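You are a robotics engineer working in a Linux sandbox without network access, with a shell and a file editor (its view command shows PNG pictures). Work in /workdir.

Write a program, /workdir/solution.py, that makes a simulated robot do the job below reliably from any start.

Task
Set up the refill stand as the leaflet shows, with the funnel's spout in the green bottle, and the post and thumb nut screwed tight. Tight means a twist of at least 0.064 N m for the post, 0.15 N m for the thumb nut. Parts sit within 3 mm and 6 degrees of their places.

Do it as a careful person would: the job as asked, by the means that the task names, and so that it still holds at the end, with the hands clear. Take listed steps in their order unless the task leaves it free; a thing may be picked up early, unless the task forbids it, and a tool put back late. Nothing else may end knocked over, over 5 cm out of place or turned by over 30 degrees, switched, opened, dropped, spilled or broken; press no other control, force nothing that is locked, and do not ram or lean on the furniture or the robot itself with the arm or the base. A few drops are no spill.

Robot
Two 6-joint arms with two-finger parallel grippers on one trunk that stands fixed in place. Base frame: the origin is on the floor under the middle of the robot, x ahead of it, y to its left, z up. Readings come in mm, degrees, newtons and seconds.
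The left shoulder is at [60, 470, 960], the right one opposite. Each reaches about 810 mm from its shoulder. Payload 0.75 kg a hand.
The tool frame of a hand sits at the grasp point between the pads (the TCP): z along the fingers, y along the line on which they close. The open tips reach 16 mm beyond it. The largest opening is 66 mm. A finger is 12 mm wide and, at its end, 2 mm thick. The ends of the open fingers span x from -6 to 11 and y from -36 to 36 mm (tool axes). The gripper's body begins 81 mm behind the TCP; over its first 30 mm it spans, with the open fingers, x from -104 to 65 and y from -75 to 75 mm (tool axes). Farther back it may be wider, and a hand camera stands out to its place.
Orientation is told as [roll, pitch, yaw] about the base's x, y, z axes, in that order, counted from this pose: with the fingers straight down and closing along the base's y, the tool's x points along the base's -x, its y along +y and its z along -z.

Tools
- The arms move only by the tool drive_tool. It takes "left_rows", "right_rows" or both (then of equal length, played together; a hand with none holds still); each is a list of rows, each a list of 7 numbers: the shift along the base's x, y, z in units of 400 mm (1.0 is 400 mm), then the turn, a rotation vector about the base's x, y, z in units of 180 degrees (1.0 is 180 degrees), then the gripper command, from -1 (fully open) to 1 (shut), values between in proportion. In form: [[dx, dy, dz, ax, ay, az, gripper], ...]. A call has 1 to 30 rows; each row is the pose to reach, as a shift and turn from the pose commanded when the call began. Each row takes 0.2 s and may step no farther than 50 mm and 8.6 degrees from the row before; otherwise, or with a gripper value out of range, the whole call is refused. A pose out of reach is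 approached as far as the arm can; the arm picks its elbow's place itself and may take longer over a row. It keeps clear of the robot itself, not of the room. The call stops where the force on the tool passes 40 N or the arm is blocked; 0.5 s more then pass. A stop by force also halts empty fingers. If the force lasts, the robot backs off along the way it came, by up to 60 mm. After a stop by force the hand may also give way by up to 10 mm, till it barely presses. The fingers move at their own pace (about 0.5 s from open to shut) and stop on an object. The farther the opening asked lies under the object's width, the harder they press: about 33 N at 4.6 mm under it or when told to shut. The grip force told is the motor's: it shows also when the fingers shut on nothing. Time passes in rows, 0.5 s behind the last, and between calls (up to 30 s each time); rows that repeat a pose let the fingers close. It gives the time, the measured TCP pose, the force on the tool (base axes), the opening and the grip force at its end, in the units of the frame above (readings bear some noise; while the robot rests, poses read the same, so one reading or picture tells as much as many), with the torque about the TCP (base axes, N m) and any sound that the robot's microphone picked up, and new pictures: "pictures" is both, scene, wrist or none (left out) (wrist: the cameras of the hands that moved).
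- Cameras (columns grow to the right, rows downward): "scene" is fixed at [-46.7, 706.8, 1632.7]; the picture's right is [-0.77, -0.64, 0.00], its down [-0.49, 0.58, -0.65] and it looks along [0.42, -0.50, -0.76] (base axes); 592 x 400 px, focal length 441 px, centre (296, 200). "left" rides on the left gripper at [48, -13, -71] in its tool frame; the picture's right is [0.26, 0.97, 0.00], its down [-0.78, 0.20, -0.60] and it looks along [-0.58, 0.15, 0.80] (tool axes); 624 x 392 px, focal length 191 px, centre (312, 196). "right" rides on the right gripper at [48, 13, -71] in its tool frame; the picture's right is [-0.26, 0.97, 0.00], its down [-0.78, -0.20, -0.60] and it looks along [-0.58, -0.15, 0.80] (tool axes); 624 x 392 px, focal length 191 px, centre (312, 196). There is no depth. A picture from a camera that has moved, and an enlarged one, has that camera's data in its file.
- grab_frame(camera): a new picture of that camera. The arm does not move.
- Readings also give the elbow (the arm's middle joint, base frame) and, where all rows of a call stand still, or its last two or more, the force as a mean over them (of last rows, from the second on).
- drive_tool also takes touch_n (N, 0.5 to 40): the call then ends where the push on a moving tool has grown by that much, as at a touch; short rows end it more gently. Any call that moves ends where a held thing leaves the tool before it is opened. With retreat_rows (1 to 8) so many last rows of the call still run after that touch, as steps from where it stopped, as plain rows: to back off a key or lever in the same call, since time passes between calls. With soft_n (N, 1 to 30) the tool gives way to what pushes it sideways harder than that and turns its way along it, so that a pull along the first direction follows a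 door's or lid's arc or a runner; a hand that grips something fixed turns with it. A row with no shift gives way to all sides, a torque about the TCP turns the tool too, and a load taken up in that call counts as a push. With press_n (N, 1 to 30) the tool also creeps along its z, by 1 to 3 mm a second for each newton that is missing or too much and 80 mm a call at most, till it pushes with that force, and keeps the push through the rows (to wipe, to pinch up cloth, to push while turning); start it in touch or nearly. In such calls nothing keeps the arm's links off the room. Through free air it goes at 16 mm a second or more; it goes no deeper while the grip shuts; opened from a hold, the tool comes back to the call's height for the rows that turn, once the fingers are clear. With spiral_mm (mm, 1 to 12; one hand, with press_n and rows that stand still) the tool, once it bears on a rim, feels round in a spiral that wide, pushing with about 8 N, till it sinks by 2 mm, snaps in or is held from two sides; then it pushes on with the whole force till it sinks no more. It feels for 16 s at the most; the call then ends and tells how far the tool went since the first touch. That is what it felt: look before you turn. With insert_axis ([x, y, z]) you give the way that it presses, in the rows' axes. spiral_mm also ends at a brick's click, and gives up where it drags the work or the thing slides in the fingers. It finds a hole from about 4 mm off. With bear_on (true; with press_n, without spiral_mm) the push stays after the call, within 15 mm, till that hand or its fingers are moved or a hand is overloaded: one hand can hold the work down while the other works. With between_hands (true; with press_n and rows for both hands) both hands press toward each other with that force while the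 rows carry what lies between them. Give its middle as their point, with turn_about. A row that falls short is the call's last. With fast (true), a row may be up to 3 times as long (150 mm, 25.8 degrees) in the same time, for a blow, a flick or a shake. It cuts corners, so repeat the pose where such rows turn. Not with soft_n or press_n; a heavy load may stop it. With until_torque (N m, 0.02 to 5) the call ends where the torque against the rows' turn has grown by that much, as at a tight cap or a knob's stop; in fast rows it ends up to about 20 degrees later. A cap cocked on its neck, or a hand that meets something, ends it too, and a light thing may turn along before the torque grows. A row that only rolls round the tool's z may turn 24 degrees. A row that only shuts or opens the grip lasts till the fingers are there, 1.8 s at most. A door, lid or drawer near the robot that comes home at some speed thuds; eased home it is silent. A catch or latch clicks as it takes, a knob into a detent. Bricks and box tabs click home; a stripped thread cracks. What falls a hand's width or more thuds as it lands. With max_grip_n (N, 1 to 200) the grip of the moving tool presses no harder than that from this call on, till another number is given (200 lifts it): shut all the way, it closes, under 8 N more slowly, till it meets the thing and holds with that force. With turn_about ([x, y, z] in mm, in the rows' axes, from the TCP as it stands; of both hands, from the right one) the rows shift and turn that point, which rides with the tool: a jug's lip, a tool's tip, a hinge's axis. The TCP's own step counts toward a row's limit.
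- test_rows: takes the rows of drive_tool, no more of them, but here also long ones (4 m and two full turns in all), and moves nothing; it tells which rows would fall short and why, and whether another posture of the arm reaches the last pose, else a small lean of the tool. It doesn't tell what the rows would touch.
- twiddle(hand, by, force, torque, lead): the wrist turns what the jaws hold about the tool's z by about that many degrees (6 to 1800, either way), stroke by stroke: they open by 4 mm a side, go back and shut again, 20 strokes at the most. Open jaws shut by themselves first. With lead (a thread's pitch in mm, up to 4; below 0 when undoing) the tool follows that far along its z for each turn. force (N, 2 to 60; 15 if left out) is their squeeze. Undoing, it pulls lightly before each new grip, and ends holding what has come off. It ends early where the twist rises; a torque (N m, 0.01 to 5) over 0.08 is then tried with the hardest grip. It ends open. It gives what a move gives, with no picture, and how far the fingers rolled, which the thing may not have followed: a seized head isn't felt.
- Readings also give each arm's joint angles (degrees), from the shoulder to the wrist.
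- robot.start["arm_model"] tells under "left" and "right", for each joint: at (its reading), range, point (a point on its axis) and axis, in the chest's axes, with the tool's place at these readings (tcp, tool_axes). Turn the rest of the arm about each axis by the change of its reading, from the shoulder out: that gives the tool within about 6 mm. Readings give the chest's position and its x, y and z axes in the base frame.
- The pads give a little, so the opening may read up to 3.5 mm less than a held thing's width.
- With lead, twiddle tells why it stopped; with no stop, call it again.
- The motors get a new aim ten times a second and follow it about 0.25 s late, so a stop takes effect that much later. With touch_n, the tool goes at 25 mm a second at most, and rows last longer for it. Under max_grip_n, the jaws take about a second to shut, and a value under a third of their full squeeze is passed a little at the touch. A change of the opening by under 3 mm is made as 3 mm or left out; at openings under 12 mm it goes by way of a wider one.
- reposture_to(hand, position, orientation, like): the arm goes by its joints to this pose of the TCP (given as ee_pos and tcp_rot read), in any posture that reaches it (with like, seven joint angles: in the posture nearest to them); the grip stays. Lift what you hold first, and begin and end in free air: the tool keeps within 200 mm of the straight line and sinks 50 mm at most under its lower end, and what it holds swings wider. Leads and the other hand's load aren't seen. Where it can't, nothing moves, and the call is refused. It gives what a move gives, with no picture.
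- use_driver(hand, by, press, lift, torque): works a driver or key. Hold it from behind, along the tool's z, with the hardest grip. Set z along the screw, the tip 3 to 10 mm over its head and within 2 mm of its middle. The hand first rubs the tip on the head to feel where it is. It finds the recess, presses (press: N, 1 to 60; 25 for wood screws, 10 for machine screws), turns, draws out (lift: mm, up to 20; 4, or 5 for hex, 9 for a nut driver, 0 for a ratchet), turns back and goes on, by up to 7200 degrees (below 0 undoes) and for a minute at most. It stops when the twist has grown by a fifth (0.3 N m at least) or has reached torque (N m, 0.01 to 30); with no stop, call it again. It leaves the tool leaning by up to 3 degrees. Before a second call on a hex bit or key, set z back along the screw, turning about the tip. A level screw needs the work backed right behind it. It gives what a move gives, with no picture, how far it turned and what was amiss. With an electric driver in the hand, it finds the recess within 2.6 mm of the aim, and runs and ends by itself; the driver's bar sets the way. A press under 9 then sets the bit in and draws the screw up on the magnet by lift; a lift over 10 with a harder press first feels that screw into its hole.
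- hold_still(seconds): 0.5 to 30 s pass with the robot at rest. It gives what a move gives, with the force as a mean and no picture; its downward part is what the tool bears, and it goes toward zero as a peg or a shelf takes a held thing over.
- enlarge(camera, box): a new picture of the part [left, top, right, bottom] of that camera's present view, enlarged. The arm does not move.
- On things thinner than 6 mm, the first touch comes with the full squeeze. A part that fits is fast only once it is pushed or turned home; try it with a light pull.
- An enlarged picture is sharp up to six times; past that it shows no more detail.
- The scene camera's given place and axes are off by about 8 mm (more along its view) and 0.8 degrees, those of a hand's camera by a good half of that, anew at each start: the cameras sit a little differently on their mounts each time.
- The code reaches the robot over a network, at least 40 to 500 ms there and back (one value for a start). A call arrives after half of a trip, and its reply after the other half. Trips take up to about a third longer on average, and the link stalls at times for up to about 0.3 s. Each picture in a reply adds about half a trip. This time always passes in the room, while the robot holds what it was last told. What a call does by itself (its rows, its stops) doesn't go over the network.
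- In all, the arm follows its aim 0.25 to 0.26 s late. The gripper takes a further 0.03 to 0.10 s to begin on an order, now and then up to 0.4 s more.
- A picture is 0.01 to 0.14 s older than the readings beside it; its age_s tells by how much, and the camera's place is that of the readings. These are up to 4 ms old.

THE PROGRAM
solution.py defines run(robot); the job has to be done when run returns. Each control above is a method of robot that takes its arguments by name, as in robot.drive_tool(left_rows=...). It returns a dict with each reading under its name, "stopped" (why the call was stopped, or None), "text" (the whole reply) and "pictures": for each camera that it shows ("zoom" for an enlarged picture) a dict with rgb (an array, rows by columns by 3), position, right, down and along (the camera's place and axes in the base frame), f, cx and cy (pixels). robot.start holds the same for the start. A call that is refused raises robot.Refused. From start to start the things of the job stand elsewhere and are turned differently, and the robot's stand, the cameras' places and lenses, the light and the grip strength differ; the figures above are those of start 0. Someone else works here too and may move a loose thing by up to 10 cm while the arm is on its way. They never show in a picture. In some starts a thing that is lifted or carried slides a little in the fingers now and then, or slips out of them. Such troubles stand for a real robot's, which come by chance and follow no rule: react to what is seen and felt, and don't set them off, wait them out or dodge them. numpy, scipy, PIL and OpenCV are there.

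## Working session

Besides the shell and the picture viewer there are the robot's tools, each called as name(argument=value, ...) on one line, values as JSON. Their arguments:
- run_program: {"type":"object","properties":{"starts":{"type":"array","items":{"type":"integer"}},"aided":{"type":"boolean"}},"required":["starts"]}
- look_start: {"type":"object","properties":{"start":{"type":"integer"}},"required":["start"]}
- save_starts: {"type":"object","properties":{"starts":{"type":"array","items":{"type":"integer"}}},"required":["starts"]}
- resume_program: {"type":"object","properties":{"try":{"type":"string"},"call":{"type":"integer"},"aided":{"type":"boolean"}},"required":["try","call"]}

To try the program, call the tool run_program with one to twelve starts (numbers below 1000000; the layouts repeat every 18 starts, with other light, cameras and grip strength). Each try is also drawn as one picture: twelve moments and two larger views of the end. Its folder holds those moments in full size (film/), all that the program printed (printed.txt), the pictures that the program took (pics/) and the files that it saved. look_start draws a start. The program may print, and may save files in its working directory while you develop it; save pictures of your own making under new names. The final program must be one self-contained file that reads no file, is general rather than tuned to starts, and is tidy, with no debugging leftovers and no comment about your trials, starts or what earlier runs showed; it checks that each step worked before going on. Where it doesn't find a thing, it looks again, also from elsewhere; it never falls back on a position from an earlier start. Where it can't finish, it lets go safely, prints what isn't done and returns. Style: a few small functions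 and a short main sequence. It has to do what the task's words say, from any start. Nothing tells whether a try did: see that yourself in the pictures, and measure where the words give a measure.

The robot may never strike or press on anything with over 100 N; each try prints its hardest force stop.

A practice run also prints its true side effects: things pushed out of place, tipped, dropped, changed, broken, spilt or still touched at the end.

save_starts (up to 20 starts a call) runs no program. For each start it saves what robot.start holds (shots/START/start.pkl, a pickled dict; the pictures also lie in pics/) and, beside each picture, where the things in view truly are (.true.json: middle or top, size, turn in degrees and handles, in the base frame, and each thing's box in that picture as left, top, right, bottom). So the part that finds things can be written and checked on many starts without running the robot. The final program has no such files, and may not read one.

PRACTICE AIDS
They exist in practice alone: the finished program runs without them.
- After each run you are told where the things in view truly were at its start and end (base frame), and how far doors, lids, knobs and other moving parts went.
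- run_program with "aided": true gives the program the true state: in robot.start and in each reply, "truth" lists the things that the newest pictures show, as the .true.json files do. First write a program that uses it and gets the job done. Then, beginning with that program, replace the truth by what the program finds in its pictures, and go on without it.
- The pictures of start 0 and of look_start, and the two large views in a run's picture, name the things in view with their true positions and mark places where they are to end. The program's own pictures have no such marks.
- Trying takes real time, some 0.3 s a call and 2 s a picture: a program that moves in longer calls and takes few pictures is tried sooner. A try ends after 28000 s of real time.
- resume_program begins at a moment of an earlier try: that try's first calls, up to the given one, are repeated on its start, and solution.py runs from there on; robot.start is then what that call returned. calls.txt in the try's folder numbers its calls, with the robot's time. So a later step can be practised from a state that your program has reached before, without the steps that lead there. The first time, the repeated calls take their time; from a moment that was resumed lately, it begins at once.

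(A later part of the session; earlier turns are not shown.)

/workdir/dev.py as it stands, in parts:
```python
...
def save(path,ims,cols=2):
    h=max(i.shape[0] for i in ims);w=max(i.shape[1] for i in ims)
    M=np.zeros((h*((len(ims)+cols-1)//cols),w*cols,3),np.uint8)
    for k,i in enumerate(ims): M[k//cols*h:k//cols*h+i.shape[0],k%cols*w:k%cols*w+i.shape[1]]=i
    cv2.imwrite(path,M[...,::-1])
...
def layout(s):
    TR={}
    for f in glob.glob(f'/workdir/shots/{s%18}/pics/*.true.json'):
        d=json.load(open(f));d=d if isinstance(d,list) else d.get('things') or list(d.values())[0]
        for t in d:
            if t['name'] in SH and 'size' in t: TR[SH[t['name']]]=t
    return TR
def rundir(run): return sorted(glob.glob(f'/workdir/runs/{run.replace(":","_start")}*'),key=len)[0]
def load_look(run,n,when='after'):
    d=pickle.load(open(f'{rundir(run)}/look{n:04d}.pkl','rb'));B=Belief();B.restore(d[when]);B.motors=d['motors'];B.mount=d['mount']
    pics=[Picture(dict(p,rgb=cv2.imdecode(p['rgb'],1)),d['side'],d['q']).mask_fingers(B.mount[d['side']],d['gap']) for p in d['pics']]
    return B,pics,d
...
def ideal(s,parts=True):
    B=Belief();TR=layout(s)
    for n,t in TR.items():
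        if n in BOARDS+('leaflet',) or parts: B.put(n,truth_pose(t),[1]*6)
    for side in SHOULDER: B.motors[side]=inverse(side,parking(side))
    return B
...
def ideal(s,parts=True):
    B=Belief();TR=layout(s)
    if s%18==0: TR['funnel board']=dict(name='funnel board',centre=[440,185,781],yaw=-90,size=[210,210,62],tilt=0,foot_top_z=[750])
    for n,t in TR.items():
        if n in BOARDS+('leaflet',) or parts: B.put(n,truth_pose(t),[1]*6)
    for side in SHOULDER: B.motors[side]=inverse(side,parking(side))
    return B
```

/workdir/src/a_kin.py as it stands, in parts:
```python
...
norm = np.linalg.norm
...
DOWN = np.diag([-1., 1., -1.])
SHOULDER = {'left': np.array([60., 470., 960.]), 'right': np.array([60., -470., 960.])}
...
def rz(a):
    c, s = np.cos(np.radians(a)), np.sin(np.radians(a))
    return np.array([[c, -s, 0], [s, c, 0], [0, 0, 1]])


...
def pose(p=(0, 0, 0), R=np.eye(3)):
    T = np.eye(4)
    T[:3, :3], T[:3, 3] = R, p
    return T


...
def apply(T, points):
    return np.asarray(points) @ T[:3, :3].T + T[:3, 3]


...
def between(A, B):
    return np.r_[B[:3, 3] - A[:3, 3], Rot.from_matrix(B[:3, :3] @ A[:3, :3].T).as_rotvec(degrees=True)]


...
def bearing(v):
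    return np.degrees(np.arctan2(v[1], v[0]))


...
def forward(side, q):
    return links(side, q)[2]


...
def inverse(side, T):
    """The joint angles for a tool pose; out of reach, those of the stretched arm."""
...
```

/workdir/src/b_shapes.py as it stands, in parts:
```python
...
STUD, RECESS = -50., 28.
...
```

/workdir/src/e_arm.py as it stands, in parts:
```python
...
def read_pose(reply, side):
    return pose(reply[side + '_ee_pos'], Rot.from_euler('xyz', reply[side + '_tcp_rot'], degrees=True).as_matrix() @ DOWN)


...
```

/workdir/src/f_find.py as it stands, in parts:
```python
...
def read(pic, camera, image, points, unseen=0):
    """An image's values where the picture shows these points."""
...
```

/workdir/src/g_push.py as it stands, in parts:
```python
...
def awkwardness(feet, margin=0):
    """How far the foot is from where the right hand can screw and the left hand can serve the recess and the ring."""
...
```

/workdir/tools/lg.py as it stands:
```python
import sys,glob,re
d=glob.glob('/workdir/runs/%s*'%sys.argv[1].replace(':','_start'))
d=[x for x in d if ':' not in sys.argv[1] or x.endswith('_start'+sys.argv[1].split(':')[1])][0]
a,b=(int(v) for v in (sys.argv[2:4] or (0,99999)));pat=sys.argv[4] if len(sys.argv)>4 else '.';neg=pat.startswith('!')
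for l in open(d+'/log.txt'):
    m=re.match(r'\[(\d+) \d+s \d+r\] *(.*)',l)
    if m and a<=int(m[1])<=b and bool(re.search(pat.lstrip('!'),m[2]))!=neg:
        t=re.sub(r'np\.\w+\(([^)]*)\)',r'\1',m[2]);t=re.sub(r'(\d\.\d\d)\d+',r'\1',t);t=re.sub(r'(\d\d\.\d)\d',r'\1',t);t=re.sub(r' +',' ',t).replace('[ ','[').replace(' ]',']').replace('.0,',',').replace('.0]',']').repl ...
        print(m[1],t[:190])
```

```bash
cd /workdir; grep -h "sits thumb nut" runs/02[47]*/log.txt | awk '{ $1="";$2="";$3=""; print}' | grep -v "\-1[0-9][0-9]\." | cut -c1-80 | head -50; cat tools/looks.py; ls runs/027_start53/look12[89]* runs/027_start53/look13[0-4]*
```

```text
   sits thumb nut [-0.86 1.18 2.33] 0.29 106.61
   sits thumb nut [ -2.89 5.37 -11.91] 26.62 -4.00
   sits thumb nut [ 0.69 6.16 -40.07] 46.37 10.61
   sits thumb nut [ 1.06 14.53 -34.85] 62.54 -4.10
   sits thumb nut [ 1.22 14.88 -35.04] 62.69 -4.30
   sits thumb nut [ 1.03 15.17 -35.51] 63.47 -3.73
   sits thumb nut [ 0.88 15.56 -35.61] 64.23 -3.37
   sits thumb nut [ 1.05 15.51 -35.79] 64.27 -2.57
   sits thumb nut [-0.44 -0.02 2. ] 0.84 -0.44
   sits thumb nut [-0.49 -0.19 0.57] 0.11 0.02
   sits thumb nut [-1.11 -0.49 2.74] 0.65 59.09
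   sits thumb nut [-0.95 -0.26 1.09] 0.15 -0.05
   sits thumb nut [-0.09 -0.7 1.2 ] 1.05 -47.37
   sits thumb nut [-0.04 -0.14 1.86] 0.24 -0.14
   sits thumb nut [-4.13 1.17 -0.33] 12.07 98.37
   sits thumb nut [-0.83 0.98 0.48] 1.21 0.18
   sits thumb nut [-0.3 -0.05 6.7 ] 0.53 -0.03
   sits thumb nut [-0.31 -0.62 1.65] 0.98 75.29
   sits thumb nut [-0.06 -0.37 1.45] 0.49 0.02
   sits thumb nut [-0.63 0.39 -9.45] 6.76 -0.02
   sits thumb nut [-0.26 1.69 -3.25] 4.85 -61.06
   sits thumb nut [-0.25 1.07 2.11] 1.25 75.23
   sits thumb nut [0.05 0.81 0.89] 0.19 -0.21
   sits thumb nut [-0.01 0.62 2.65] 0.99 119.66
   sits thumb nut [-0.22 0.14 1.15] 0.32 -0.16
   sits thumb nut [-0.74 -0.11 2.43] 0.55 104.49
   sits thumb nut [-0.19 0.01 1.66] 0.11 0.04
   sits thumb nut [-1.52 -0.36 2.25] 0.93 -60.18
   sits thumb nut [-1.19 -0.03 0.8 ] 0.40 0.03
   sits thumb nut [-0.53 -0.16 1.77] 0.68 60.81
   sits thumb nut [-0.51 -0.39 10.87] 0.27 -0.07
   sits thumb nut [-1.01 -0.2 -6.48] 0.23 -2.87
   sits thumb nut [-0.63 -0.33 0.38] 0.78 0.09
   sits thumb nut [-0.41 1.16 1.37] 1.36 75.35
   sits thumb nut [-0.56 1.08 7.38] 0.74 -0.12
   sits thumb nut [-1.46 0.81 1.99] 1.56 -89.58
   sits thumb nut [-0.23 0.48 1.28] 0.58 -0.25
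   sits thumb nut [-0.02 0.06 0.73] 0.38 -0.09
   sits thumb nut [-0.31 0.67 1.82] 1.12 46.21
   sits thumb nut [-0.25 0.48 0.51] 0.43 -0.07
   sits thumb nut [-1.17 0.77 -6.31] 2.40 -69.17
   sits thumb nut [ 0.01 -0.43 1.32] 0.21 -0.08
   sits thumb nut [-0.14 0.64 0.91] 1.13 45.01
   sits thumb nut [0.26 0.55 0.77] 0.62 -0.10
import sys;sys.path.insert(0,'/workdir')
from dev import *
# usage: looks.py rundir call[:which] ...   (which: w wide, z zoom)
run=sys.argv[1];ims=[]
for a in sys.argv[2:]:
    n,_,w=a.partition(':');B,pics,d=load_look(run,int(n))
    for p in ([pics[0]] if w=='w' else pics[1:] if w=='z' else pics):
        im=draw(p,B.camera(p)[0],B.world(),1);cv2.putText(im,n,(5,20),0,.7,(255,255,255),2);ims.append(im)
if len(ims)>4: ims=[cv2.resize(i,None,fx=.8,fy=.8,interpolation=cv2.INTER_AREA) for i in ims]
save('/workdir/v/a.png',ims,2 if len(ims)<=4 else 3)
runs/027_start53/look1286.pkl
runs/027_start53/look1291.pkl
runs/027_start53/look1295.pkl
runs/027_start53/look1303.pkl
runs/027_start53/look1309.pkl
runs/027_start53/look1314.pkl
runs/027_start53/look1318.pkl
runs/027_start53/look1324.pkl
runs/027_start53/look1329.pkl
runs/027_start53/look1340.pkl
runs/027_start53/look1346.pkl
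```

```bash
cd /workdir; cat dev.py | head -60; cat > t40.py <<'E'
from dev import *
ims=[]
for run,n in (('027:53',1314),('027:53',1318),('027:53',1346),('027:53',1309)):
    B,pics,d=load_look(run,n);ims.append(pics[1].rgb.copy())
import glob
for run in ('027:52','027:36'):
    fs=sorted(glob.glob(rundir(run)+'/look*.pkl'))
    L=open(rundir(run)+'/log.txt').read().split('\n')
    n=[int(l[1:].split()[0]) for l in L if 'STEP screw thumb nut' in l][0]
    f=[int(x[-8:-4]) for x in fs if int(x[-8:-4])>n][1]
    B,pics,d=load_look(run,f);ims.append(pics[1].rgb.copy())
save('v/a.png',ims,3)
E
export OMP_NUM_THREADS=1; python3 t40.py
```

```text
import pickle,sys,json,glob,time
for _f in sorted(glob.glob('/workdir/src/*.py')): exec(compile(open(_f).read(),_f,'exec'))
np.set_printoptions(precision=2,suppress=True,linewidth=170)
SH={'stand foot':'foot','spacer sleeve':'sleeve','ring arm':'ring arm','bottle cup':'cup','refill bottle':'bottle','funnel lid':'lid','thumb nut':'thumb nut','post board':'post board','funnel board':'funnel board','funnel':'funnel','post':'post','strainer':'strainer','refill stand leaflet':'leaflet'}
def truth_pose(t):
    if 'leaflet' in t['name']:
        R=rz(t['yaw']+90);return pose(np.r_[t['centre'][:2],750]+R@[-94,0,0],R@ry(29))
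    R=rz(t['yaw']);off=np.array([43.5 if t['name']=='ring arm' else 0,0,t['size'][2]/2])
    p=np.array(t['centre'])-R@off
    if not t['tilt']: p[2]=t['foot_top_z'][0]
    return pose(p,R)
def draw(pic,cam,world,sc=2,names=None):
    im=cv2.resize(pic.rgb,None,fx=sc,fy=sc,interpolation=cv2.INTER_CUBIC)
    for n in names or world:
        e,_=visible_edges(pic,cam,n,world)
        for uv,o in zip(pic.pixels(apply(inv(cam)@world[n],e[:,:3])),e[:,9]):
            cv2.circle(im,tuple(((uv+.5)*sc*16-8).round().astype(int).tolist()),10,(255,0,255) if o else (0,255,255),-1,cv2.LINE_AA,4)
    return im
def save(path,ims,cols=2):
    h=max(i.shape[0] for i in ims);w=max(i.shape[1] for i in ims)
    M=np.zeros((h*((len(ims)+cols-1)//cols),w*cols,3),np.uint8)
    for k,i in enumerate(ims): M[k//cols*h:k//cols*h+i.shape[0],k%cols*w:k%cols*w+i.shape[1]]=i
    cv2.imwrite(path,M[...,::-1])
def loadpic(f):
    d=json.load(open(f[:-4]+'.json'));d['rgb']=cv2.imread(f)[...,::-1].copy();return Picture(d)
SURVEY=(18,20,22,23,24,26,29,31,33,34)
def survey_log(s): return pickle.load(open(f'/workdir/runs/013_start{s}/log.pkl','rb'))
def layout(s):
    TR={}
    for f in glob.glob(f'/workdir/shots/{s%18}/pics/*.true.json'):
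        d=json.load(open(f));d=d if isinstance(d,list) else d.get('things') or list(d.values())[0]
        for t in d:
            if t['name'] in SH and 'size' in t: TR[SH[t['name']]]=t
    return TR
def rundir(run): return sorted(glob.glob(f'/workdir/runs/{run.replace(":","_start")}*'),key=len)[0]
def load_look(run,n,when='after'):
    d=pickle.load(open(f'{rundir(run)}/look{n:04d}.pkl','rb'));B=Belief();B.restore(d[when]);B.motors=d['motors'];B.mount=d['mount']
    pics=[Picture(dict(p,rgb=cv2.imdecode(p['rgb'],1)),d['side'],d['q']).mask_fingers(B.mount[d['side']],d['gap']) for p in d['pics']]
    return B,pics,d
def load_views(f):
    d=pickle.load(open(f,'rb'))
    return d,[Picture(dict(p,rgb=cv2.imdecode(p['rgb'],1)),d['side'],p['q']).mask_fingers(d['mount'][d['side']],d['gap']) for p in d['pics']]
def ideal(s,parts=True):
    B=Belief();TR=layout(s)
    for n,t in TR.items():
        if n in BOARDS+('leaflet',) or parts: B.put(n,truth_pose(t),[1]*6)
    for side in SHOULDER: B.motors[side]=inverse(side,parking(side))
    return B
def seat_of(B,name):
    mate,x,z,_=SEATS[name];return B[mate]@pose([x,0,z])
def ideal(s,parts=True):
    B=Belief();TR=layout(s)
    if s%18==0: TR['funnel board']=dict(name='funnel board',centre=[440,185,781],yaw=-90,size=[210,210,62],tilt=0,foot_top_z=[750])
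    for n,t in TR.items():
        if n in BOARDS+('leaflet',) or parts: B.put(n,truth_pose(t),[1]*6)
    for side in SHOULDER: B.motors[side]=inverse(side,parking(side))
    return B
```

View /workdir/v/a.png

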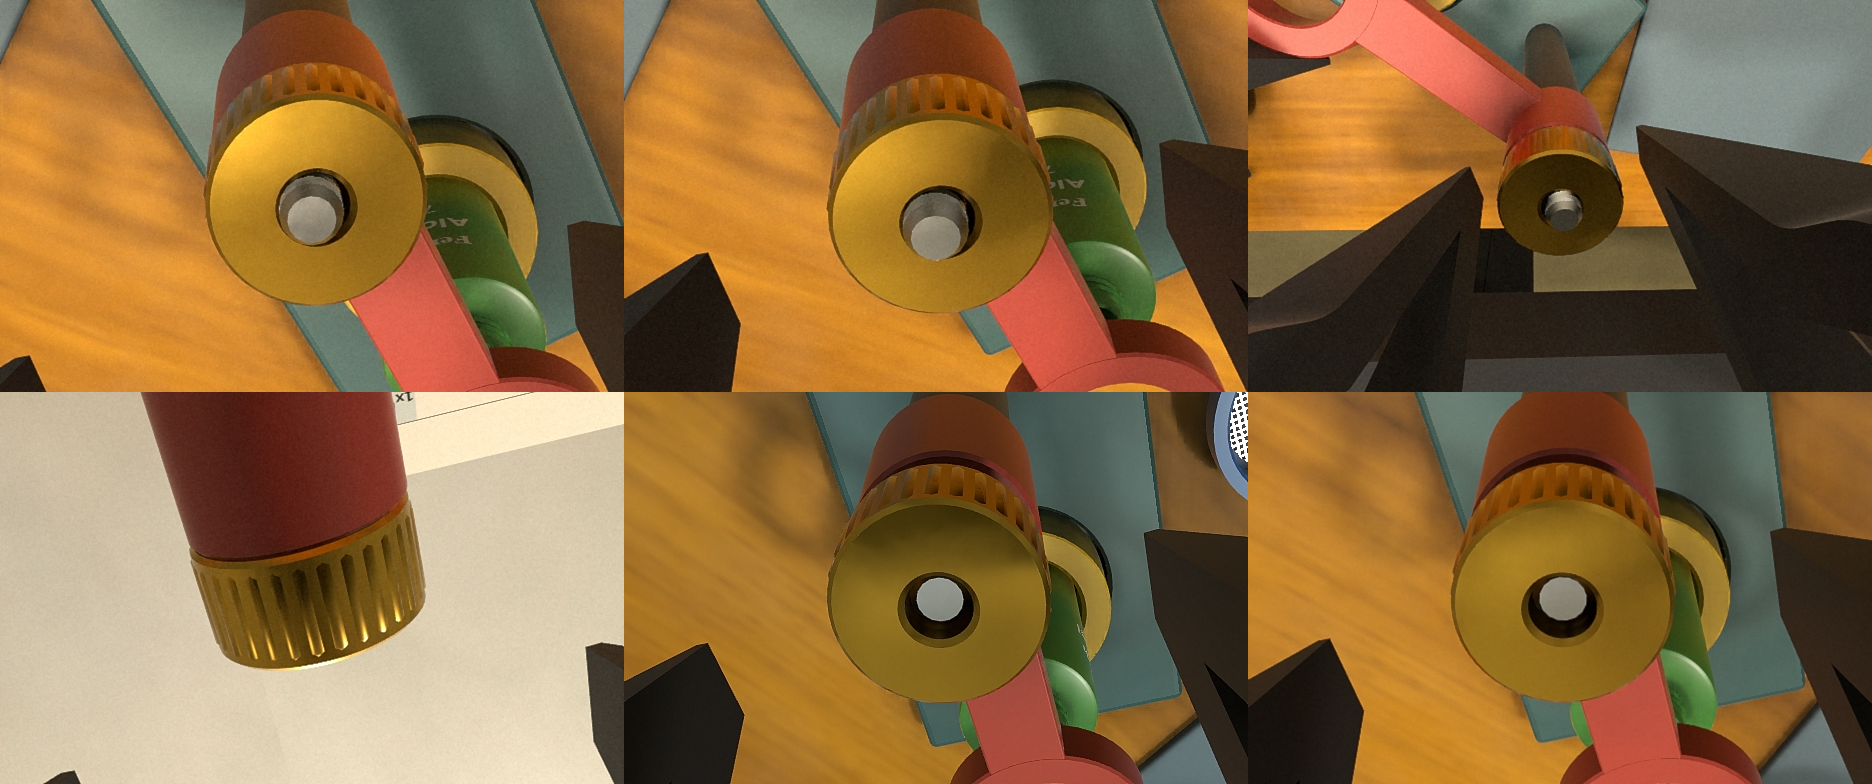

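```bash
cd /workdir; cat t30.py; cat > t41.py <<'E'
from dev import *
for s in range(18):
    B=ideal(s);F=B['foot'];st=apply(F,[STUD,0,0]);rc=apply(F,[RECESS,0,0]);TR=layout(s)
    print(s,'foot',F[:2,3].round(),'yaw %4.0f'%bearing(F[:,0]),'stud R %.0f L %.0f'%tuple(norm(st[:2]-SHOULDER[k][:2]) for k in('right','left')),'recess R %.0f L %.0f'%tuple(norm(rc[:2]-SHOULDER[k][:2]) for k in('right','left')),'awk %.0f'%awkwardness(F),'postB',B['post board'][:2,3].round(),'funB',B['funnel board'][:2,3].round(),'nut tilt',TR.get('thumb nut',{}).get('tilt'))
E
python3 t41.py; cat t32.py
```

```text
from dev import *
for s in range(18):
    B=ideal(s);F=B['foot'];rec=apply(F,[RECESS,0,0]);st=apply(F,[STUD,0,0])
    out='%2d yaw %4.0f recess %.0f stud %.0f awk %.0f'%(s,bearing(F[:,0]),norm((rec-SHOULDER['left'])[:2]),norm((st-SHOULDER['right'])[:2]),awkwardness(F))
    ser=push_series(B);out+=' pushes %d'%len(ser)
    for k,l in ser: F=F@pushed(*FLANKS[k],l)
    B.move('foot',F);rec=apply(F,[RECESS,0,0]);out+=' -> yaw %4.0f recess %.0f awk %.0f'%(bearing(F[:,0]),norm((rec-SHOULDER['left'])[:2]),awkwardness(F))
    for n in ('post','sleeve'): B.put(n,SEATS[n].pose(B),[1]*6,'foot')
    p=plan_move(B,'cup',B['cup'],SEATS['cup']);out+=' cup %s'%(p and '%.1f %s tilt %.0f'%(p.cost,p.side,angle(p.grasp[:3,2],-UP)))
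    print(out,flush=True)
0 foot [476. -77.] yaw  -34 stud R 563 L 640 recess R 579 L 714 awk 179 postB [ 458. -330.] funB [440. 185.] nut tilt 0
1 foot [484. -81.] yaw  158 stud R 599 L 739 recess R 564 L 671 awk 69 postB [ 461. -324.] funB [437. 155.] nut tilt 0
2 foot [392. -19.] yaw -180 stud R 591 L 621 recess R 544 L 576 awk 61 postB [ 413. -223.] funB [377. 273.] nut tilt 0
3 foot [296. -90.] yaw  168 stud R 467 L 638 recess R 439 L 592 awk 0 postB [ 292. -317.] funB [280. 171.] nut tilt 0
4 foot [462. -84.] yaw   41 stud R 507 L 691 recess R 585 L 683 awk 8 postB [ 435. -307.] funB [404. 189.] nut tilt 0
5 foot [ 398. -156.] yaw   98 stud R 435 L 758 recess R 478 L 685 awk 10 postB [ 366. -384.] funB [354.  76.] nut tilt 0
6 foot [364. -51.] yaw   91 stud R 479 L 647 recess R 540 L 579 awk 0 postB [ 348. -299.] funB [323. 177.] nut tilt 0
7 foot [491. -38.] yaw   31 stud R 562 L 660 recess R 637 L 671 awk 41 postB [ 492. -274.] funB [485. 231.] nut tilt 25
8 foot [ 362. -122.] yaw  131 stud R 456 L 713 recess R 466 L 637 awk 0 postB [ 340. -379.] funB [327. 149.] nut tilt 0
9 foot [442.   4.] yaw   23 stud R 565 L 590 recess R 634 L 611 awk 56 postB [ 410. -220.] funB [385. 223.] nut tilt 24
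10 foot [343. -21.] yaw   15 stud R 495 L 556 recess R 552 L 575 awk 33 postB [ 353. -280.] funB [313. 267.] nut tilt 0
11 foot [ 392. -102.] yaw  153 stud R 511 L 704 recess R 489 L 638 awk 0 postB [ 343. -385.] funB [320. 126.] nut tilt 18
12 foot [ 434. -105.] yaw -158 stud R 569 L 697 recess R 497 L 681 awk 68 postB [ 426. -338.] funB [425. 175.] nut tilt 0
13 foot [ 477. -136.] yaw  -70 stud R 552 L 687 recess R 526 L 763 awk 265 postB [ 441. -354.] funB [452. 121.] nut tilt 21
14 foot [426. -72.] yaw  -89 stud R 578 L 613 recess R 521 L 678 awk 177 postB [ 337. -338.] funB [347. 162.] nut tilt 22
15 foot [389.  40.] yaw   19 stud R 568 L 528 recess R 629 L 551 awk 65 postB [ 348. -228.] funB [359. 264.] nut tilt 0
16 foot [378. -69.] yaw   17 stud R 471 L 616 recess R 535 L 633 awk 30 postB [ 352. -279.] funB [350. 175.] nut tilt 0
17 foot [436. -14.] yaw  -23 stud R 579 L 570 recess R 600 L 637 awk 139 postB [ 392. -247.] funB [382. 225.] nut tilt 24
from dev import *
import re
num=lambda s:[float(v) for v in re.findall(r'-?\d+\.?\d*(?:e-?\d+)?',re.sub(r'np\.\w+\(','(',s))]
for d in sorted(glob.glob('runs/%s_*'%sys.argv[1])):
    rows=[];side=None;stop=''
    for l in open(d+'/log.txt'):
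        m=re.match(r'\[(\d+) \d+s \d+r\] *(.*)',l)
        if not m: continue
        t=m[2]
        if t.startswith('look') and not rows: side=t.split()[1];lk=int(m[1])
        if t.startswith('shove'): rows.append(num(t))
        if t.startswith('STOPPED') and rows: stop='STOP'
        if t.startswith('pushed') and rows:
            v=num(t);k=int(v[0]);B,_,dd=load_look(d[5:].replace('_start',':'),lk);F=B['foot'];dirn=F[:3,:3]@FLANKS[k][1];p=apply(F,FLANKS[k][0])
            r=(p-SHOULDER[side])*[1,1,0];R=B[side][:3,:3];a=np.array(rows);zs=a[:,5];Fr=a[-2 if stop else -1,-3:]
            print('%s %4s %5s fl%2d len %2d gone %3.0f rad %5.2f r %3.0f tz.d %5.2f tx.d %5.2f | force %4.1f Fd %5.1f Fz %5.1f z %4.1f..%4.1f end %4.1f %s'%(d[-2:],m[1],side,k,v[1],v[2],dirn@r/norm(r),norm(r),R[:,2]@dirn,R[:,0]@dirn,a[-1,1],-Fr@dirn,Fr[2],zs.min(),zs.max(),zs[-1],stop))
            rows=[];stop=''
```

```bash
cd /workdir; python3 tools/lg.py 027:38 59 420 'pushed|seen|TROUB|STOP|err|STEP|awk' | cut -c1-150 | head -50; sed -n '/def shove/,/return gone/p' old/src_v3/e_arm.py; ls old
```

```text
70 foot err [-0.81 1.57 -0.55] tilt 0.2/0 yaw -179.0/-180.0 [392, -19, 765] @ 70
70 STEP position foot
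91 STOPPED drive_tool stopped in row 3 (left hand): the arm was blocked (hand on something outside); the commanded pose is now the measured one
94 pushed 12 50 5.91 [385.3 -17.5 749.2] -179.1
97 seen [389.4 -16.6 749.3] -178.5
119 STOPPED drive_tool stopped in row 5 (right hand): the arm was blocked (hand on something outside); the commanded pose is now the measured one
122 pushed 14 50 4.81 [384.8 -15.8 749.3] -179.1
125 seen [387.8 -17.2 749.3] -179.4
142 pushed 2 24 7.39 [386.3 -24.2 749.2] 179.3
145 seen [386.8 -29.8 749.2] 177.0
165 STOPPED drive_tool stopped in row 5 (left hand): the arm was blocked (hand on something outside); the commanded pose is now the measured one
168 pushed 10 50 5.82 [381.9 -31.2 749.3] 177.6
171 seen [384.6 -29.9 749.2] 178.1
189 pushed 0 24 23.2 [378.5 -44.8 749.2] 171.3
192 seen [382.7 -45.7 749.1] 169.9
209 pushed 10 50 4.46 [378.3 -45.9 749.2] 170.4
212 seen [380.5 -45.2 749.1] 170.3
230 pushed 8 24 23.9 [383.9 -61.2 749.3] 177.4
233 seen [379.4 -60.1 749.3] 178.6
255 STOPPED drive_tool stopped in row 6 (right hand): the arm was blocked (hand on something outside); the commanded pose is now the measured one
258 pushed 10 12 6.21 [373.1 -61.3 749.4] 179.4
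261 seen [375.5 -60.1 749.4] 178.8
280 STOPPED drive_tool stopped in row 6 (right hand): the arm was blocked (hand on something outside); the commanded pose is now the measured one
283 pushed 12 36 7.42 [368.9 -60.6 749.2] 178.8
286 seen [370.1 -61.1 749.2] 178.9
306 STOPPED drive_tool stopped in row 3 (right hand): the arm was blocked (hand on something outside); the commanded pose is now the measured one
309 pushed 10 24 3.60 [366.7 -61.6 749.4] 179.2
312 seen [369.0 -60.6 749.3] 178.8
328 pushed 9 12 10.3 [372.5 -53.2 749.4] 175.7
331 seen [370.3 -52.4 749.4] 174.8
349 STOPPED drive_tool stopped in row 6 (right hand): the arm was blocked (hand on something outside); the commanded pose is now the measured one
352 pushed 10 36 4.72 [365.5 -53.0 749.5] 175.6
355 seen [368.5 -52.7 749.4] 174.9
375 pushed 8 12 14.7 [370.9 -62.8 749.5] 179.2
378 seen [368.6 -62.5 749.5] 179.7
403 STOPPED drive_tool stopped in row 5 (right hand): the arm was blocked (hand on something outside); the commanded pose is now the measured one
406 pushed 12 24 11.7 [355.4 -62.8 749.5] 179.9
409 seen [350.9 -63.9 749.5] 179.2
409 awkward 0.00
409 foot err [-5.05 1.11 -0.27] tilt 0.4/0 yaw 179.2/179.0 [356, -65, 765] @ 409
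410 STEP mount post
    def shove(self, start, direction, length):
        """Pushes along a line from the pose start, step by step; gives how far the tool got."""
        droop, gone, force = self.droop, 0, 0
        while gone < length - 3 and force < 24:
            bend, soft = bending(self.side, self.q, direction)
            self.droop, goal = droop + force * bend, min(gone + 10, length + 2)
            moved = self.line(shift(start, goal * direction), mm=5, free=False)
            gone = (self.tool[:3, 3] - start[:3, 3]) @ direction
            note('shove', gone, force, soft, between(shift(start, gone * direction), self.tool), self.reply[self.side + '_force'])
            force += (goal - gone) * max(1 / soft, 0.25 * (force < 7))
            if not moved:
                break
        self.droop = droop
        self.line(shift(self.tool, 2 * UP - 6 * direction), mm=6, free=False)
        return gone
base.py
cal0.pkl
cal12.pkl
cal7.pkl
dev.py
geo_cams.pkl
geo_fit.pkl
kin.py
mounts.pkl
shapes.py
src_v1
src_v2
src_v3
src_v4
t1.py
t10.py
t11.py
t2.py
t3.py
t4.py
t5.py
t6.py
t7.py
t8.py
t9.py
vis.py
```

```bash
cd /workdir; cat > t42.py <<'E'
import sys,glob,pickle,numpy as np
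# board and foot truth over time
for d in sorted(glob.glob('runs/%s*'%sys.argv[1].replace(':','_start'))):
    last={};out=[]
    steps=[(int(l[1:].split()[0]),l.split('STEP')[1].strip()) for l in open(d+'/log.txt') if 'STEP' in l]
    for f in sorted(glob.glob(d+'/look*.pkl')):
        n=int(f[-8:-4]);T=pickle.load(open(f,'rb'))['truth']
        for b in ('post board','funnel board'):
            if b in T:
                c=np.array(T[b]['centre'][:2]+[T[b]['yaw']],float)
                if b in last and (np.abs(c-last[b])>[5,5,3]).any(): out.append('%s@%d(%s)%s'%(b[0],n,[s for k,s in steps if k<=n][-1],(c-last[b]).astype(int)))
                if b not in last or (np.abs(c-last[b])>[5,5,3]).any(): last[b]=c
    print(d[5:],' '.join(out))
E
python3 t42.py 027; python3 t42.py 024
```

```text
027_start36 
027_start37 
027_start38 p@616(mount sleeve)[ -8 -13  -4] p@635(mount sleeve)[-12 -17  -6] p@655(mount sleeve)[-7 -9 -3]
027_start40 
027_start41 
027_start42 
027_start43 
027_start45 
027_start50 
027_start52 
027_start53 
027_start67 
024_start38 
024_start40 
024_start42 
024_start43 
024_start44 
024_start45 
024_start46 
024_start47 
024_start50 
024_start51 
024_start53 
024_start67 
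```

```bash
cd /workdir; python3 tools/lg.py 027:38 565 700 '!CHECK|hint' | cut -c1-150 | head -70; python3 tools/looks.py 027:38 $(ls runs/027_start38/look*.pkl | sed 's/.*look0*//;s/.pkl//' | awk '$1>=595 && $1<=640 {print $1":w"}' | head -6)
```

```text
566 look right {postB:.86 sleeve:.84 ringarm:.80}
573 look right {postB:.86 sleeve:.84 ringarm:.80}
573 in hand [22.0 0.21 110.9] [-0.18 -0. -0.98] 20.5
573 place 2.30
578 look right {funnelB:.76 postB:.80 foot:.80 cup:.79 strainer:.54 lid:.62 post:.84 sleeve:.86}
582 look right {funnelB:.76 postB:.80 foot:.81 cup:.79 strainer:.54 lid:.69 post:.84 sleeve:.86}
590 lined up 1.00 [0.27 -0.07 172.6] 0.24
591 down [-1.11 0.27 167.4] [3.8, 4.7, 0.9] 0
592 down [-0.31 0.51 158.6] [5.7, 6.1, 1.7] 0
593 down [-0.8 -0.34 149.2] [5, 4, 1.8] 0
594 down [-0.77 -0.42 142.6] [5, 4.4, 2] 0
595 down [-0.29 0.5 134.8] [4.8, 5.5, 2] 0
596 down [-0.19 0.43 125.4] [5.5, 5.4, 0.5] 0
597 down [-0.5 0.07 117.4] [4.2, 5.4, 0.8] 0
598 down [-1.16 0.82 108.5] [5, 5.1, 0.6] 0
599 down [-1.2 0.68 101.1] [3.2, 3.5, -0.2] 0
600 down [-0.45 1.34 92.1] [5.3, 5.5, 1.2] 0
601 down [-1.24 0.47 87.9] [0.4, 0.1, 1.8] 0
602 down [-1.22 0.65 82] [1.1, 2.3, 2.4] 0
603 down [-2.01 0.81 77.] [1.1, 0.1, 1.7] 0
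604 down [-2.48 0.99 71.8] [1.5, 0.9, 2.8] 0
605 down [-3.09 0.81 66.1] [0.9, 1, 3] 0
606 down [-3.73 1.15 58.7] [2.3, 2.2, 2.4] 0
607 down [-4.73 0.9 52.6] [2.7, 1.9, 4.1] 0
608 down [-5.51 0.75 48.9] [5.8, 3.7, 2.3] 0
609 down [-6.89 -0.07 46.9] [5.9, 5.3, 3.2] 0
610 down [-8.92 -1.55 47] [9.1, 7.9, 3.4] 1
611 down [-12.1 1.01 48.2] [13.9, 9, 1.9] 2
612 down [-14.9 0.57 49.3] [12, 9, 3.9] 3
613 down [-20.9 4.51 49.4] [13.6, 8.9, 1.8] 4
616 look right {funnelB:.78 postB:.20 foot:.21 bottle:.80 strainer:.71 lid:.43 post:.08 sleeve:.80}
616 again foot 0.78
616 seen [-4.21 -0.78 46.1] 2.16
620 look right {funnelB:.76 postB:.09 foot:.83 bottle:.80 strainer:.71 lid:.42 post:.83 sleeve:.85}
620 lined up 0.00 [-0.75 0.52 55.9] 0.44
621 down [-2. 0.11 51.3] [-0.1, 0.5, 2.1] 0
622 down [-2.05 -0.44 46.1] [1.6, 1.6, 2.5] 0
623 down [-3.06 -1.01 41.9] [3.3, 2.5, 3.2] 0
624 down [-3.66 -1.67 38.1] [4, 2, 2.9] 0
625 down [-5.09 -3.47 34.4] [6.7, 5.6, 0.8] 0
626 down [-6.9 -5.15 34.8] [8.8, 8.7, 0.7] 1
627 down [-12.7 4.46 35] [12.7, 7.5, 0.6] 2
628 down [-14.7 2.69 32.5] [9.5, 4, 4] 0
629 down [-16.2 1.76 31.8] [10.2, 7.1, -1.8] 1
630 down [-18.7 2.88 33.2] [13.9, 6.7, 0.5] 2
631 down [-22.2 -1.27 33.1] [14.8, 6.7, 4.5] 3
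632 down [-24.4 2.39 36.1] [15.6, 6.4, 3.2] 4
635 look right {funnelB:.76 postB:.17 foot:.24 funnel:.71 lid:.77 post:.16 sleeve:.77}
635 again foot 0.76
635 seen [-0.39 2.96 31.9] 2.52
639 look right {funnelB:.77 postB:.10 foot:.45 funnel:.73 lid:.77 post:.66 sleeve:.80}
639 again foot 0.81
639 lined up 0.00 [-0.38 0.35 38.1] 0.89
640 down [-0.48 0.18 34.3] [-1, -1.1, 2.1] 0
641 down [-0.42 0.75 30.9] [-0.6, -0.1, 1.3] 0
642 down [-0.4 -0.7 27.6] [0, 0, 1.6] 0
643 down [-0.68 -0.6 24.6] [1.3, -0.5, 0.9] 0
644 down [-0.91 -1.07 22.4] [0.6, 0.9, 2.1] 0
645 down [-1.53 -1.65 20.3] [1.5, 0.7, 2.3] 0
646 down [-2.13 -2.46 18.1] [4.3, 3, 2.7] 0
647 down [-2.82 -3.61 16.1] [3.6, 5.1, 2.8] 0
648 down [-4.25 -4.71 13.8] [7.2, 6.6, 2.8] 0
649 down [-5.15 -4.81 14.3] [9.5, 9.4, -0.9] 1
650 down [-6.61 0.42 16.4] [11.6, 7.3, -0.7] 2
651 down [-8.15 -1.78 15.3] [9.5, 6.8, 4.4] 3
652 down [-9.15 -1.44 13.8] [12.7, 8.5, 3.8] 4
655 look right {funnelB:.77 postB:.15 foot:.76 funnel:.74 lid:.78 post:.30 sleeve:.77}
655 seen [-0.32 6.08 12.4] 4.68
659 look right {funnelB:.77 postB:.10 foot:.49 funnel:.75 lid:.76 post:.36 sleeve:.80}
659 again foot 0.79
```

View /workdir/v/a.png

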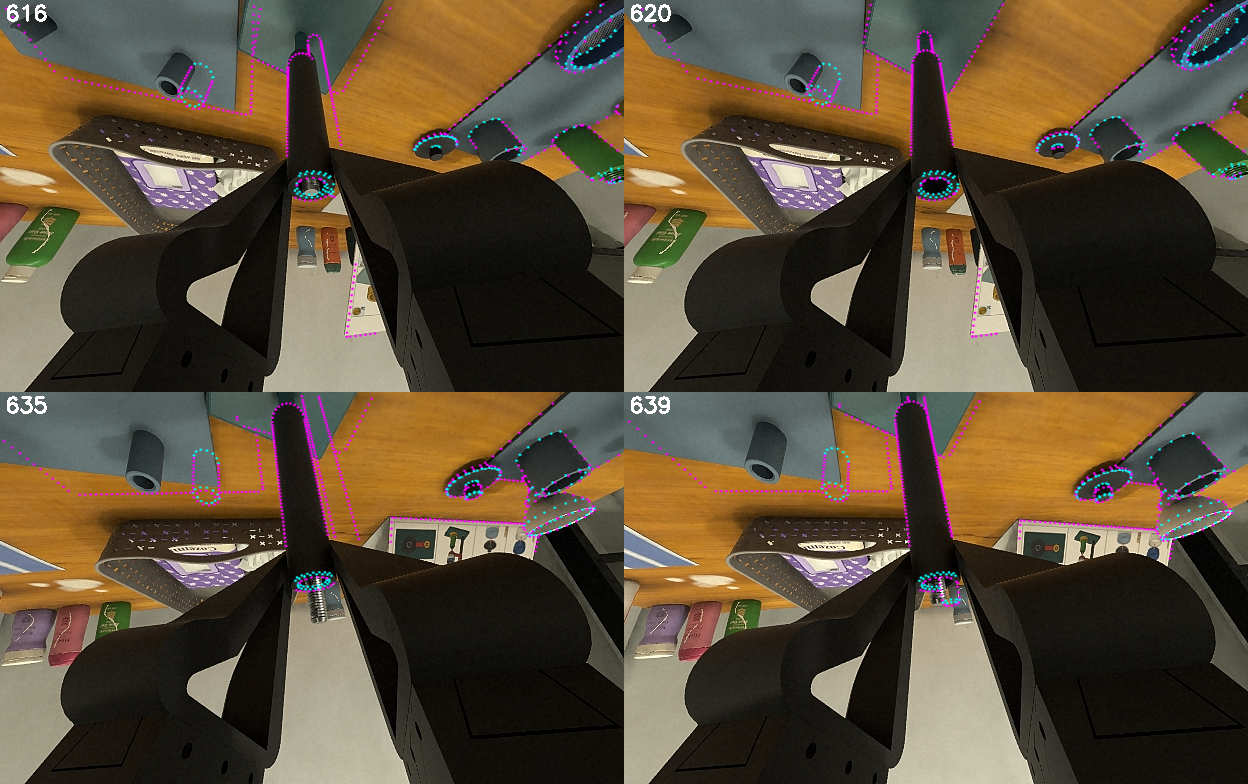

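```bash
cd /workdir; python3 tools/lg.py 027:42 850 960 '!CHECK|hint|^look' | cut -c1-190 | head -50; sed -n '925,945p' runs/027_start42/calls.txt | cut -c1-260
```

```text
854 regrip 0.18 [-0.56 1.06 7.39]
870 twist [0.09 0.09 0.18 0.21 0.22 0.25 0.26]
876 again ring arm 0.61
877 ring miss -0.12
881 sits thumb nut [-0.56 1.08 7.38] 0.74 -0.12
881 TROUBLE the thumb nut is not tight None
895 review thumb nut {funnelB:.77 postB:.78 foot:.76 cup:.73 bottle:.80 strainer:.64 funnel:.71 lid:.73 post:.63 sleeve:.82 ringarm:.73 thumbnut:.50}
895 review thumb nut {funnelB:.77 postB:.79 foot:.77 cup:.75 bottle:.80 strainer:.64 funnel:.71 lid:.73 post:.63 sleeve:.83 ringarm:.73 thumbnut:.51}
895 find thumb nut [] 0.70
895 thumb nut err [2.98 1.93 6.77] tilt 0.7/0 yaw 91.0/48.0 [366, -101, 921] @ 895
895 STEP screw thumb nut
908 steady 2.89
924 ring miss -0.12
931 regrip 1.02 [-0.79 0.97 0.98]
935 stroke False -134.1 [0.38 0.32 0.] [-0.1, 0.01, 0.05] [-0.12 -1.37 -0.71 0.03 -0.13 0.02]
940 ring miss -0.18
947 STOPPED drive_tool stopped in row 2 (right hand): the arm was blocked (hand on something outside); the commanded pose is now the measured one
948 TROUBLE the right arm was stopped None
925 1110.0 s hold_still
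926 1110.1 s grab_frame
927 1110.2 s enlarge
928 1112.2 s drive_tool
929 1113.3 s drive_tool
930 1114.3 s drive_tool
931 1115.4 s drive_tool
932 1116.9 s drive_tool
933 1118.0 s hold_still
934 1119.1 s drive_tool
935 1120.0 s reposture_to
936 1121.0 s drive_tool
937 1122.6 s drive_tool
938 1123.7 s hold_still
939 1123.8 s grab_frame
940 1124.0 s enlarge
941 1125.4 s hold_still
942 1125.5 s grab_frame
943 1125.7 s enlarge
944 1127.3 s drive_tool
945 1128.3 s drive_tool
```

```bash
cd /workdir; cat tools/build.py; cat > exp.py <<'E'

def run(robot):
    def show(tag,r): print(tag,r['right_joint angles'],r['right_ee_pos'],r['right_force'],r['stopped'],'|',r['text'].split('\n')[0][:200])
    r=robot.start;show('start',r)
    q=inverse('right',read_pose(r,'right'));droop=np.array([-0.12,-1.37,-0.71,0.03,-0.13,0.02]);sent=forward('right',q+droop)
    angles=Rot.from_matrix(sent[:3,:3]@DOWN).as_euler('xyz',degrees=True);print(q,sent[:3,3],angles)
    r=robot.reposture_to(hand='right',position=sent[:3,3].tolist(),orientation=angles.tolist(),like=r['right_joint angles']);show('rep',r);print(r['text'])
    g=1-42/33
    r=robot.drive_tool(right_rows=[[0,0,0,0,0,0,g]]);show('open',r)
    by=-30-inverse('right',sent)[5]
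    rows=[[*between(sent,sent@pose(R=rz(by*s)))/np.repeat([400,180],3),g] for s in np.linspace(0,1,int(abs(by)/23)+2)[1:]]
    r=robot.drive_tool(right_rows=rows);show('roll',r);print(r['text'])
    r=robot.hold_still(seconds=.5);show('rest',r)
E
cat src/a_kin.py > solution.py; sed -n '1,12p' src/e_arm.py >> solution.py; cat exp.py >> solution.py; python3 -c "import solution"
```

```text
import sys,glob,base64,zlib
src=''.join(open(f).read() for f in sorted(glob.glob('/workdir/src/*.py'))).rstrip()+'\n'
for f in sys.argv[1:]:
    if f.endswith('.pkl'): src+='\nBLOB=%r\n'%base64.b64encode(zlib.compress(open('/workdir/'+f,'rb').read()))
    else: src+='\n\n'+open('/workdir/'+f).read()
open('/workdir/solution.py','w').write(src)
```

resume_program(try="027_start42", call=934)

```text
start 42: the program ran to its end; ended at 1124 s after 4 calls; force stops 0; side effects: rf arm is still touched; rf nut is still touched; picture: runs/028_start42/film.png
truly, at the start (base frame, mm): stand foot middle [364.0, -51.0, 765.0], turned 91.0 degrees; spacer sleeve middle [421.0, -344.0, 815.0], turned -81.0 degrees; ring arm middle [302.0, -418.0, 769.0], turned -40.0 degrees; bottle cup middle [280.0, 263.0, 768.0], turned 48.0 degrees; refill bottle middle [501.0, 253.0, 769.0], turned 84.0 degrees; funnel middle [409.0, 163.0, 798.0], turned 128.0 degrees; strainer middle [243.0, 137.0, 766.0], turned 92.0 degrees; funnel lid middle [319.0, 177.0, 770.0], turned -93.0 degrees; post middle [406.0, -245.0, 839.0], turned -81.0 degrees; thumb nut middle [255.0, -247.0, 763.0], turned 34.0 degrees; funnel board middle [323.0, 177.0, 781.0], turned -93.0 degrees; post board middle [348.0, -299.0, 775.0], turned -81.0 degrees; crumpled wet wipe middle [594.0, -226.0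, 762.0], its own corners [[528.0, -187.0, 778.0], [560.0, -263.0, 753.0], [630.0, -280.0, 770.0], [619.0, -183.0, 753.0]], 54% lying open; refill stand leaflet middle [629.0, 109.0, 883.0], turned -98.0 degrees; fresh wet wipe middle [639.0, -341.0, 760.0], its own corners [[564.0, -323.0, 760.0], [564.0, -360.0, 760.0], [714.0, -360.0, 760.0], [714.0, -322.0, 760.0]], 65% lying open; pack of wet wipes middle [640.0, -342.0, 759.0]
truly, at the end (base frame, mm): stand foot middle [369.0, -50.0, 765.0], turned 93.0 degrees; spacer sleeve middle [371.0, -100.0, 825.0], turned -145.0 degrees; ring arm middle [369.0, -56.0, 899.0], turned 92.0 degrees; bottle cup middle [368.0, -22.0, 772.0], turned 165.0 degrees; refill bottle middle [368.0, -22.0, 810.0], turned 4.0 degrees; funnel middle [409.0, 163.0, 798.0], turned 128.0 degrees; strainer middle [243.0, 137.0, 766.0], turned 92.0 degrees; funnel lid middle [319.0, 177.0, 770.0], turned -93.0 degrees; post middle [371.0, -100.0, 850.0], turned -74.0 degrees; thumb nut middle [371.0, -99.0, 921.0], turned 41.0 degrees; funnel board middle [323.0, 177.0, 781.0], turned -93.0 degrees; post board middle [348.0, -299.0, 775.0], turned -81.0 degrees; refill stand leaflet middle [629.0, 109.0, 883.0], turned -98.0 degrees; crumpled wet wipe middle [594.0, -226.0, 762.0], its own corners [[528.0, -187.0, 778.0], [560.0, -263.0, 753.0], [630.0, -280.0, 770.0], [619.0, -183.0, 753.0]], 54% lying open; plastic basket middle [673.0, -294.0, 788.0], turned -90.0 degrees; fresh wet wipe middle [639.0, -341.0, 760.0], its own corners [[564.0, -323.0, 760.0], [564.0, -360.0, 760.0], [714.0, -360.0, 760.0], [714.0, -322.0, 760.0]], 65% lying open
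truly, parts that move: foot talc flip lid turns from 0 (shut) to 150 (open) degrees: -0 at the start, -0 to -0 on the way, -0 at the end
start [49.1, 25.5, 0.0, 76.9, -0.9, 75.0, -133.9] [380.1, -105.7, 941.8] [7.6, 5.5, -1.1] stopped in row 3 (right hand): the torque grew by the amount asked; the commanded pose is now the measured one | time: 1119.1
[  49.06290788   25.41370659   76.91267878   -0.92412401   75.00289636
 -133.84712737] [ 383.34638838 -103.36269364  957.27991059] [  -2.91468948    4.01251265 -177.13553858]
rep [48.8, 25.5, 0.0, 76.8, -0.9, 74.9, -134.1] [382.5, -106.5, 942.1] [1.9, 1.2, 0.2] None | time: 1120.0
time: 1120.0
left_ee_pos: [353.5, -23.2, 890.9]
left_tcp_rot: [5.4, -73.7, -97.1]
left_force: [3.3, -4.8, -2.6]
left_moment: [-0.09, 0.06, -0.08]
left_finger_gap: 45.5
left_grasp_force: 6.6
left_joint angles: [45.3, 35.6, 0.0, 102.2, 113.7, 49.2, -141.8]
left_elbow: [217.1, 311.0, 1169.1]
right_ee_pos: [382.5, -106.5, 942.1]
right_tcp_rot: [-1.4, 2.6, -177.0]
right_force: [1.9, 1.2, 0.2]
right_moment: [-0.05, 0.03, -0.02]
right_finger_gap: 0.0
right_grasp_force: 18.7
right_joint angles: [48.8, 25.5, 0.0, 76.8, -0.9, 74.9, -134.1]
right_elbow: [179.8, -333.0, 1205.0]
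chest position: [0.3, -0.2, 960.0]
chest axes: [[1.0, 0.0, -0.0002], [0.0, 1.0, 0.0002], [0.0002, -0.0002, 1.0]]
open [48.9, 25.5, 0.0, 76.8, -0.9, 74.9, -134.0] [382.0, -106.0, 942.4] [0.7, 1.1, -0.2] None | time: 1121.0
roll [47.1, 25.4, 0.0, 76.8, -1.9, 76.1, -32.6] [392.7, -121.6, 941.9] [-2.6, -12.2, 2.1] None | time: 1122.7
time: 1122.7
left_ee_pos: [356.5, -21.4, 890.8]
left_tcp_rot: [4.8, -73.7, -96.2]
left_force: [0.4, 1.4, 0.2]
left_moment: [0.02, 0.05, 0.06]
left_finger_gap: 45.5
left_grasp_force: 7.3
left_joint angles: [44.9, 35.6, 0.0, 102.2, 113.7, 49.2, -141.6]
left_elbow: [218.1, 311.9, 1169.1]
right_ee_pos: [392.7, -121.6, 941.9]
right_tcp_rot: [-2.5, -0.4, 80.1]
right_force: [-2.6, -12.2, 2.1]
right_moment: [-0.12, 0.05, 0.34]
right_finger_gap: 41.6
right_grasp_force: 0.4
right_joint angles: [47.1, 25.4, 0.0, 76.8, -1.9, 76.1, -32.6]
right_elbow: [184.1, -336.0, 1205.0]
right joints allow a turn about the tool's z of: [200.0, -140.0]
chest position: [-0.0, -0.4, 960.0]
chest axes: [[1.0, 0.0, 0.0001], [0.0, 1.0, 0.0003], [-0.0001, -0.0003, 1.0]]
rest [47.1, 25.4, 0.0, 76.9, -1.9, 76.1, -32.2] [392.7, -121.8, 942.0] [-2.4, -10.7, -0.1] None | time: 1123.8
```

```bash
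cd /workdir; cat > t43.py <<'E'
from dev import *
import re
for run in sys.argv[1:]:
    out=[];on=False;d=rundir(run);looks=sorted(int(f[-8:-4]) for f in glob.glob(d+'/look*.pkl'))
    for l in open(d+'/log.txt'):
        if 'STEP screw thumb' in l: on=True
        elif 'STEP' in l or 'TROUBLE' in l:
            if on: break
        if on and 'regrip' in l:
            n=int(l[1:].split()[0]);k=max(x for x in looks if x<=n);dd=pickle.load(open(f'{d}/look{k:04d}.pkl','rb'))
            z=float(re.findall(r'-?\d+\.\d*',l.split('regrip')[1])[-1]);out.append('%.1f/%d'%(z,dd['truth']['thumb nut']['centre'][2]-921))
    print(run,' '.join(out))
E
export OMP_NUM_THREADS=1; python3 t43.py 027:{36,37,38,40,41,42,45,50,52,67}
```

```text
027:36 8.7/7 7.6/6 6.5/5 5.5/4 4.3/3 3.3/2 2.1/1 1.2/0 0.9/0 0.9/0
027:37 8.3/7 7.2/6 6.1/5 5.0/4 4.3/3 2.7/2 1.6/1 0.7/0 1.1/0 1.4/0
027:38 8.3/7 8.4/6 11.0/5 5.3/4 4.5/3 3.6/2 2.5/1 1.6/0 2.0/0
027:40 8.2/7 7.1/7 5.9/6 5.1/5 4.3/4 3.4/3 2.9/2 2.8/2 2.7/2 2.7/2 1.6/1 0.8/0
027:41 7.7/7 7.9/7 8.8/6 9.7/4 10.0/3 9.9/2 10.2/1 10.0/0 10.9/0
027:42 4.9/7 6.0/6 6.3/5 6.7/4 7.9/3 8.3/2 8.8/1 8.3/0 7.4/0
027:45 8.6/7 7.6/7 6.8/6 5.7/5 4.5/3 3.4/2 2.2/1 1.5/0 1.2/0 1.3/0
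027:50 8.1/7 8.2/7 7.2/6 5.8/5 5.1/4 3.9/3 2.9/2 1.8/1 1.0/0 0.5/0 0.7/0
027:52 8.4/7 7.5/6 6.4/5 5.2/4 4.3/3 3.3/2 2.3/1 0.8/0 1.3/0 0.6/0
027:67 5.8/7 7.1/6 6.0/5 4.7/4 3.6/3 2.7/2 1.6/1 1.3/0 1.0/0 0.9/0
```

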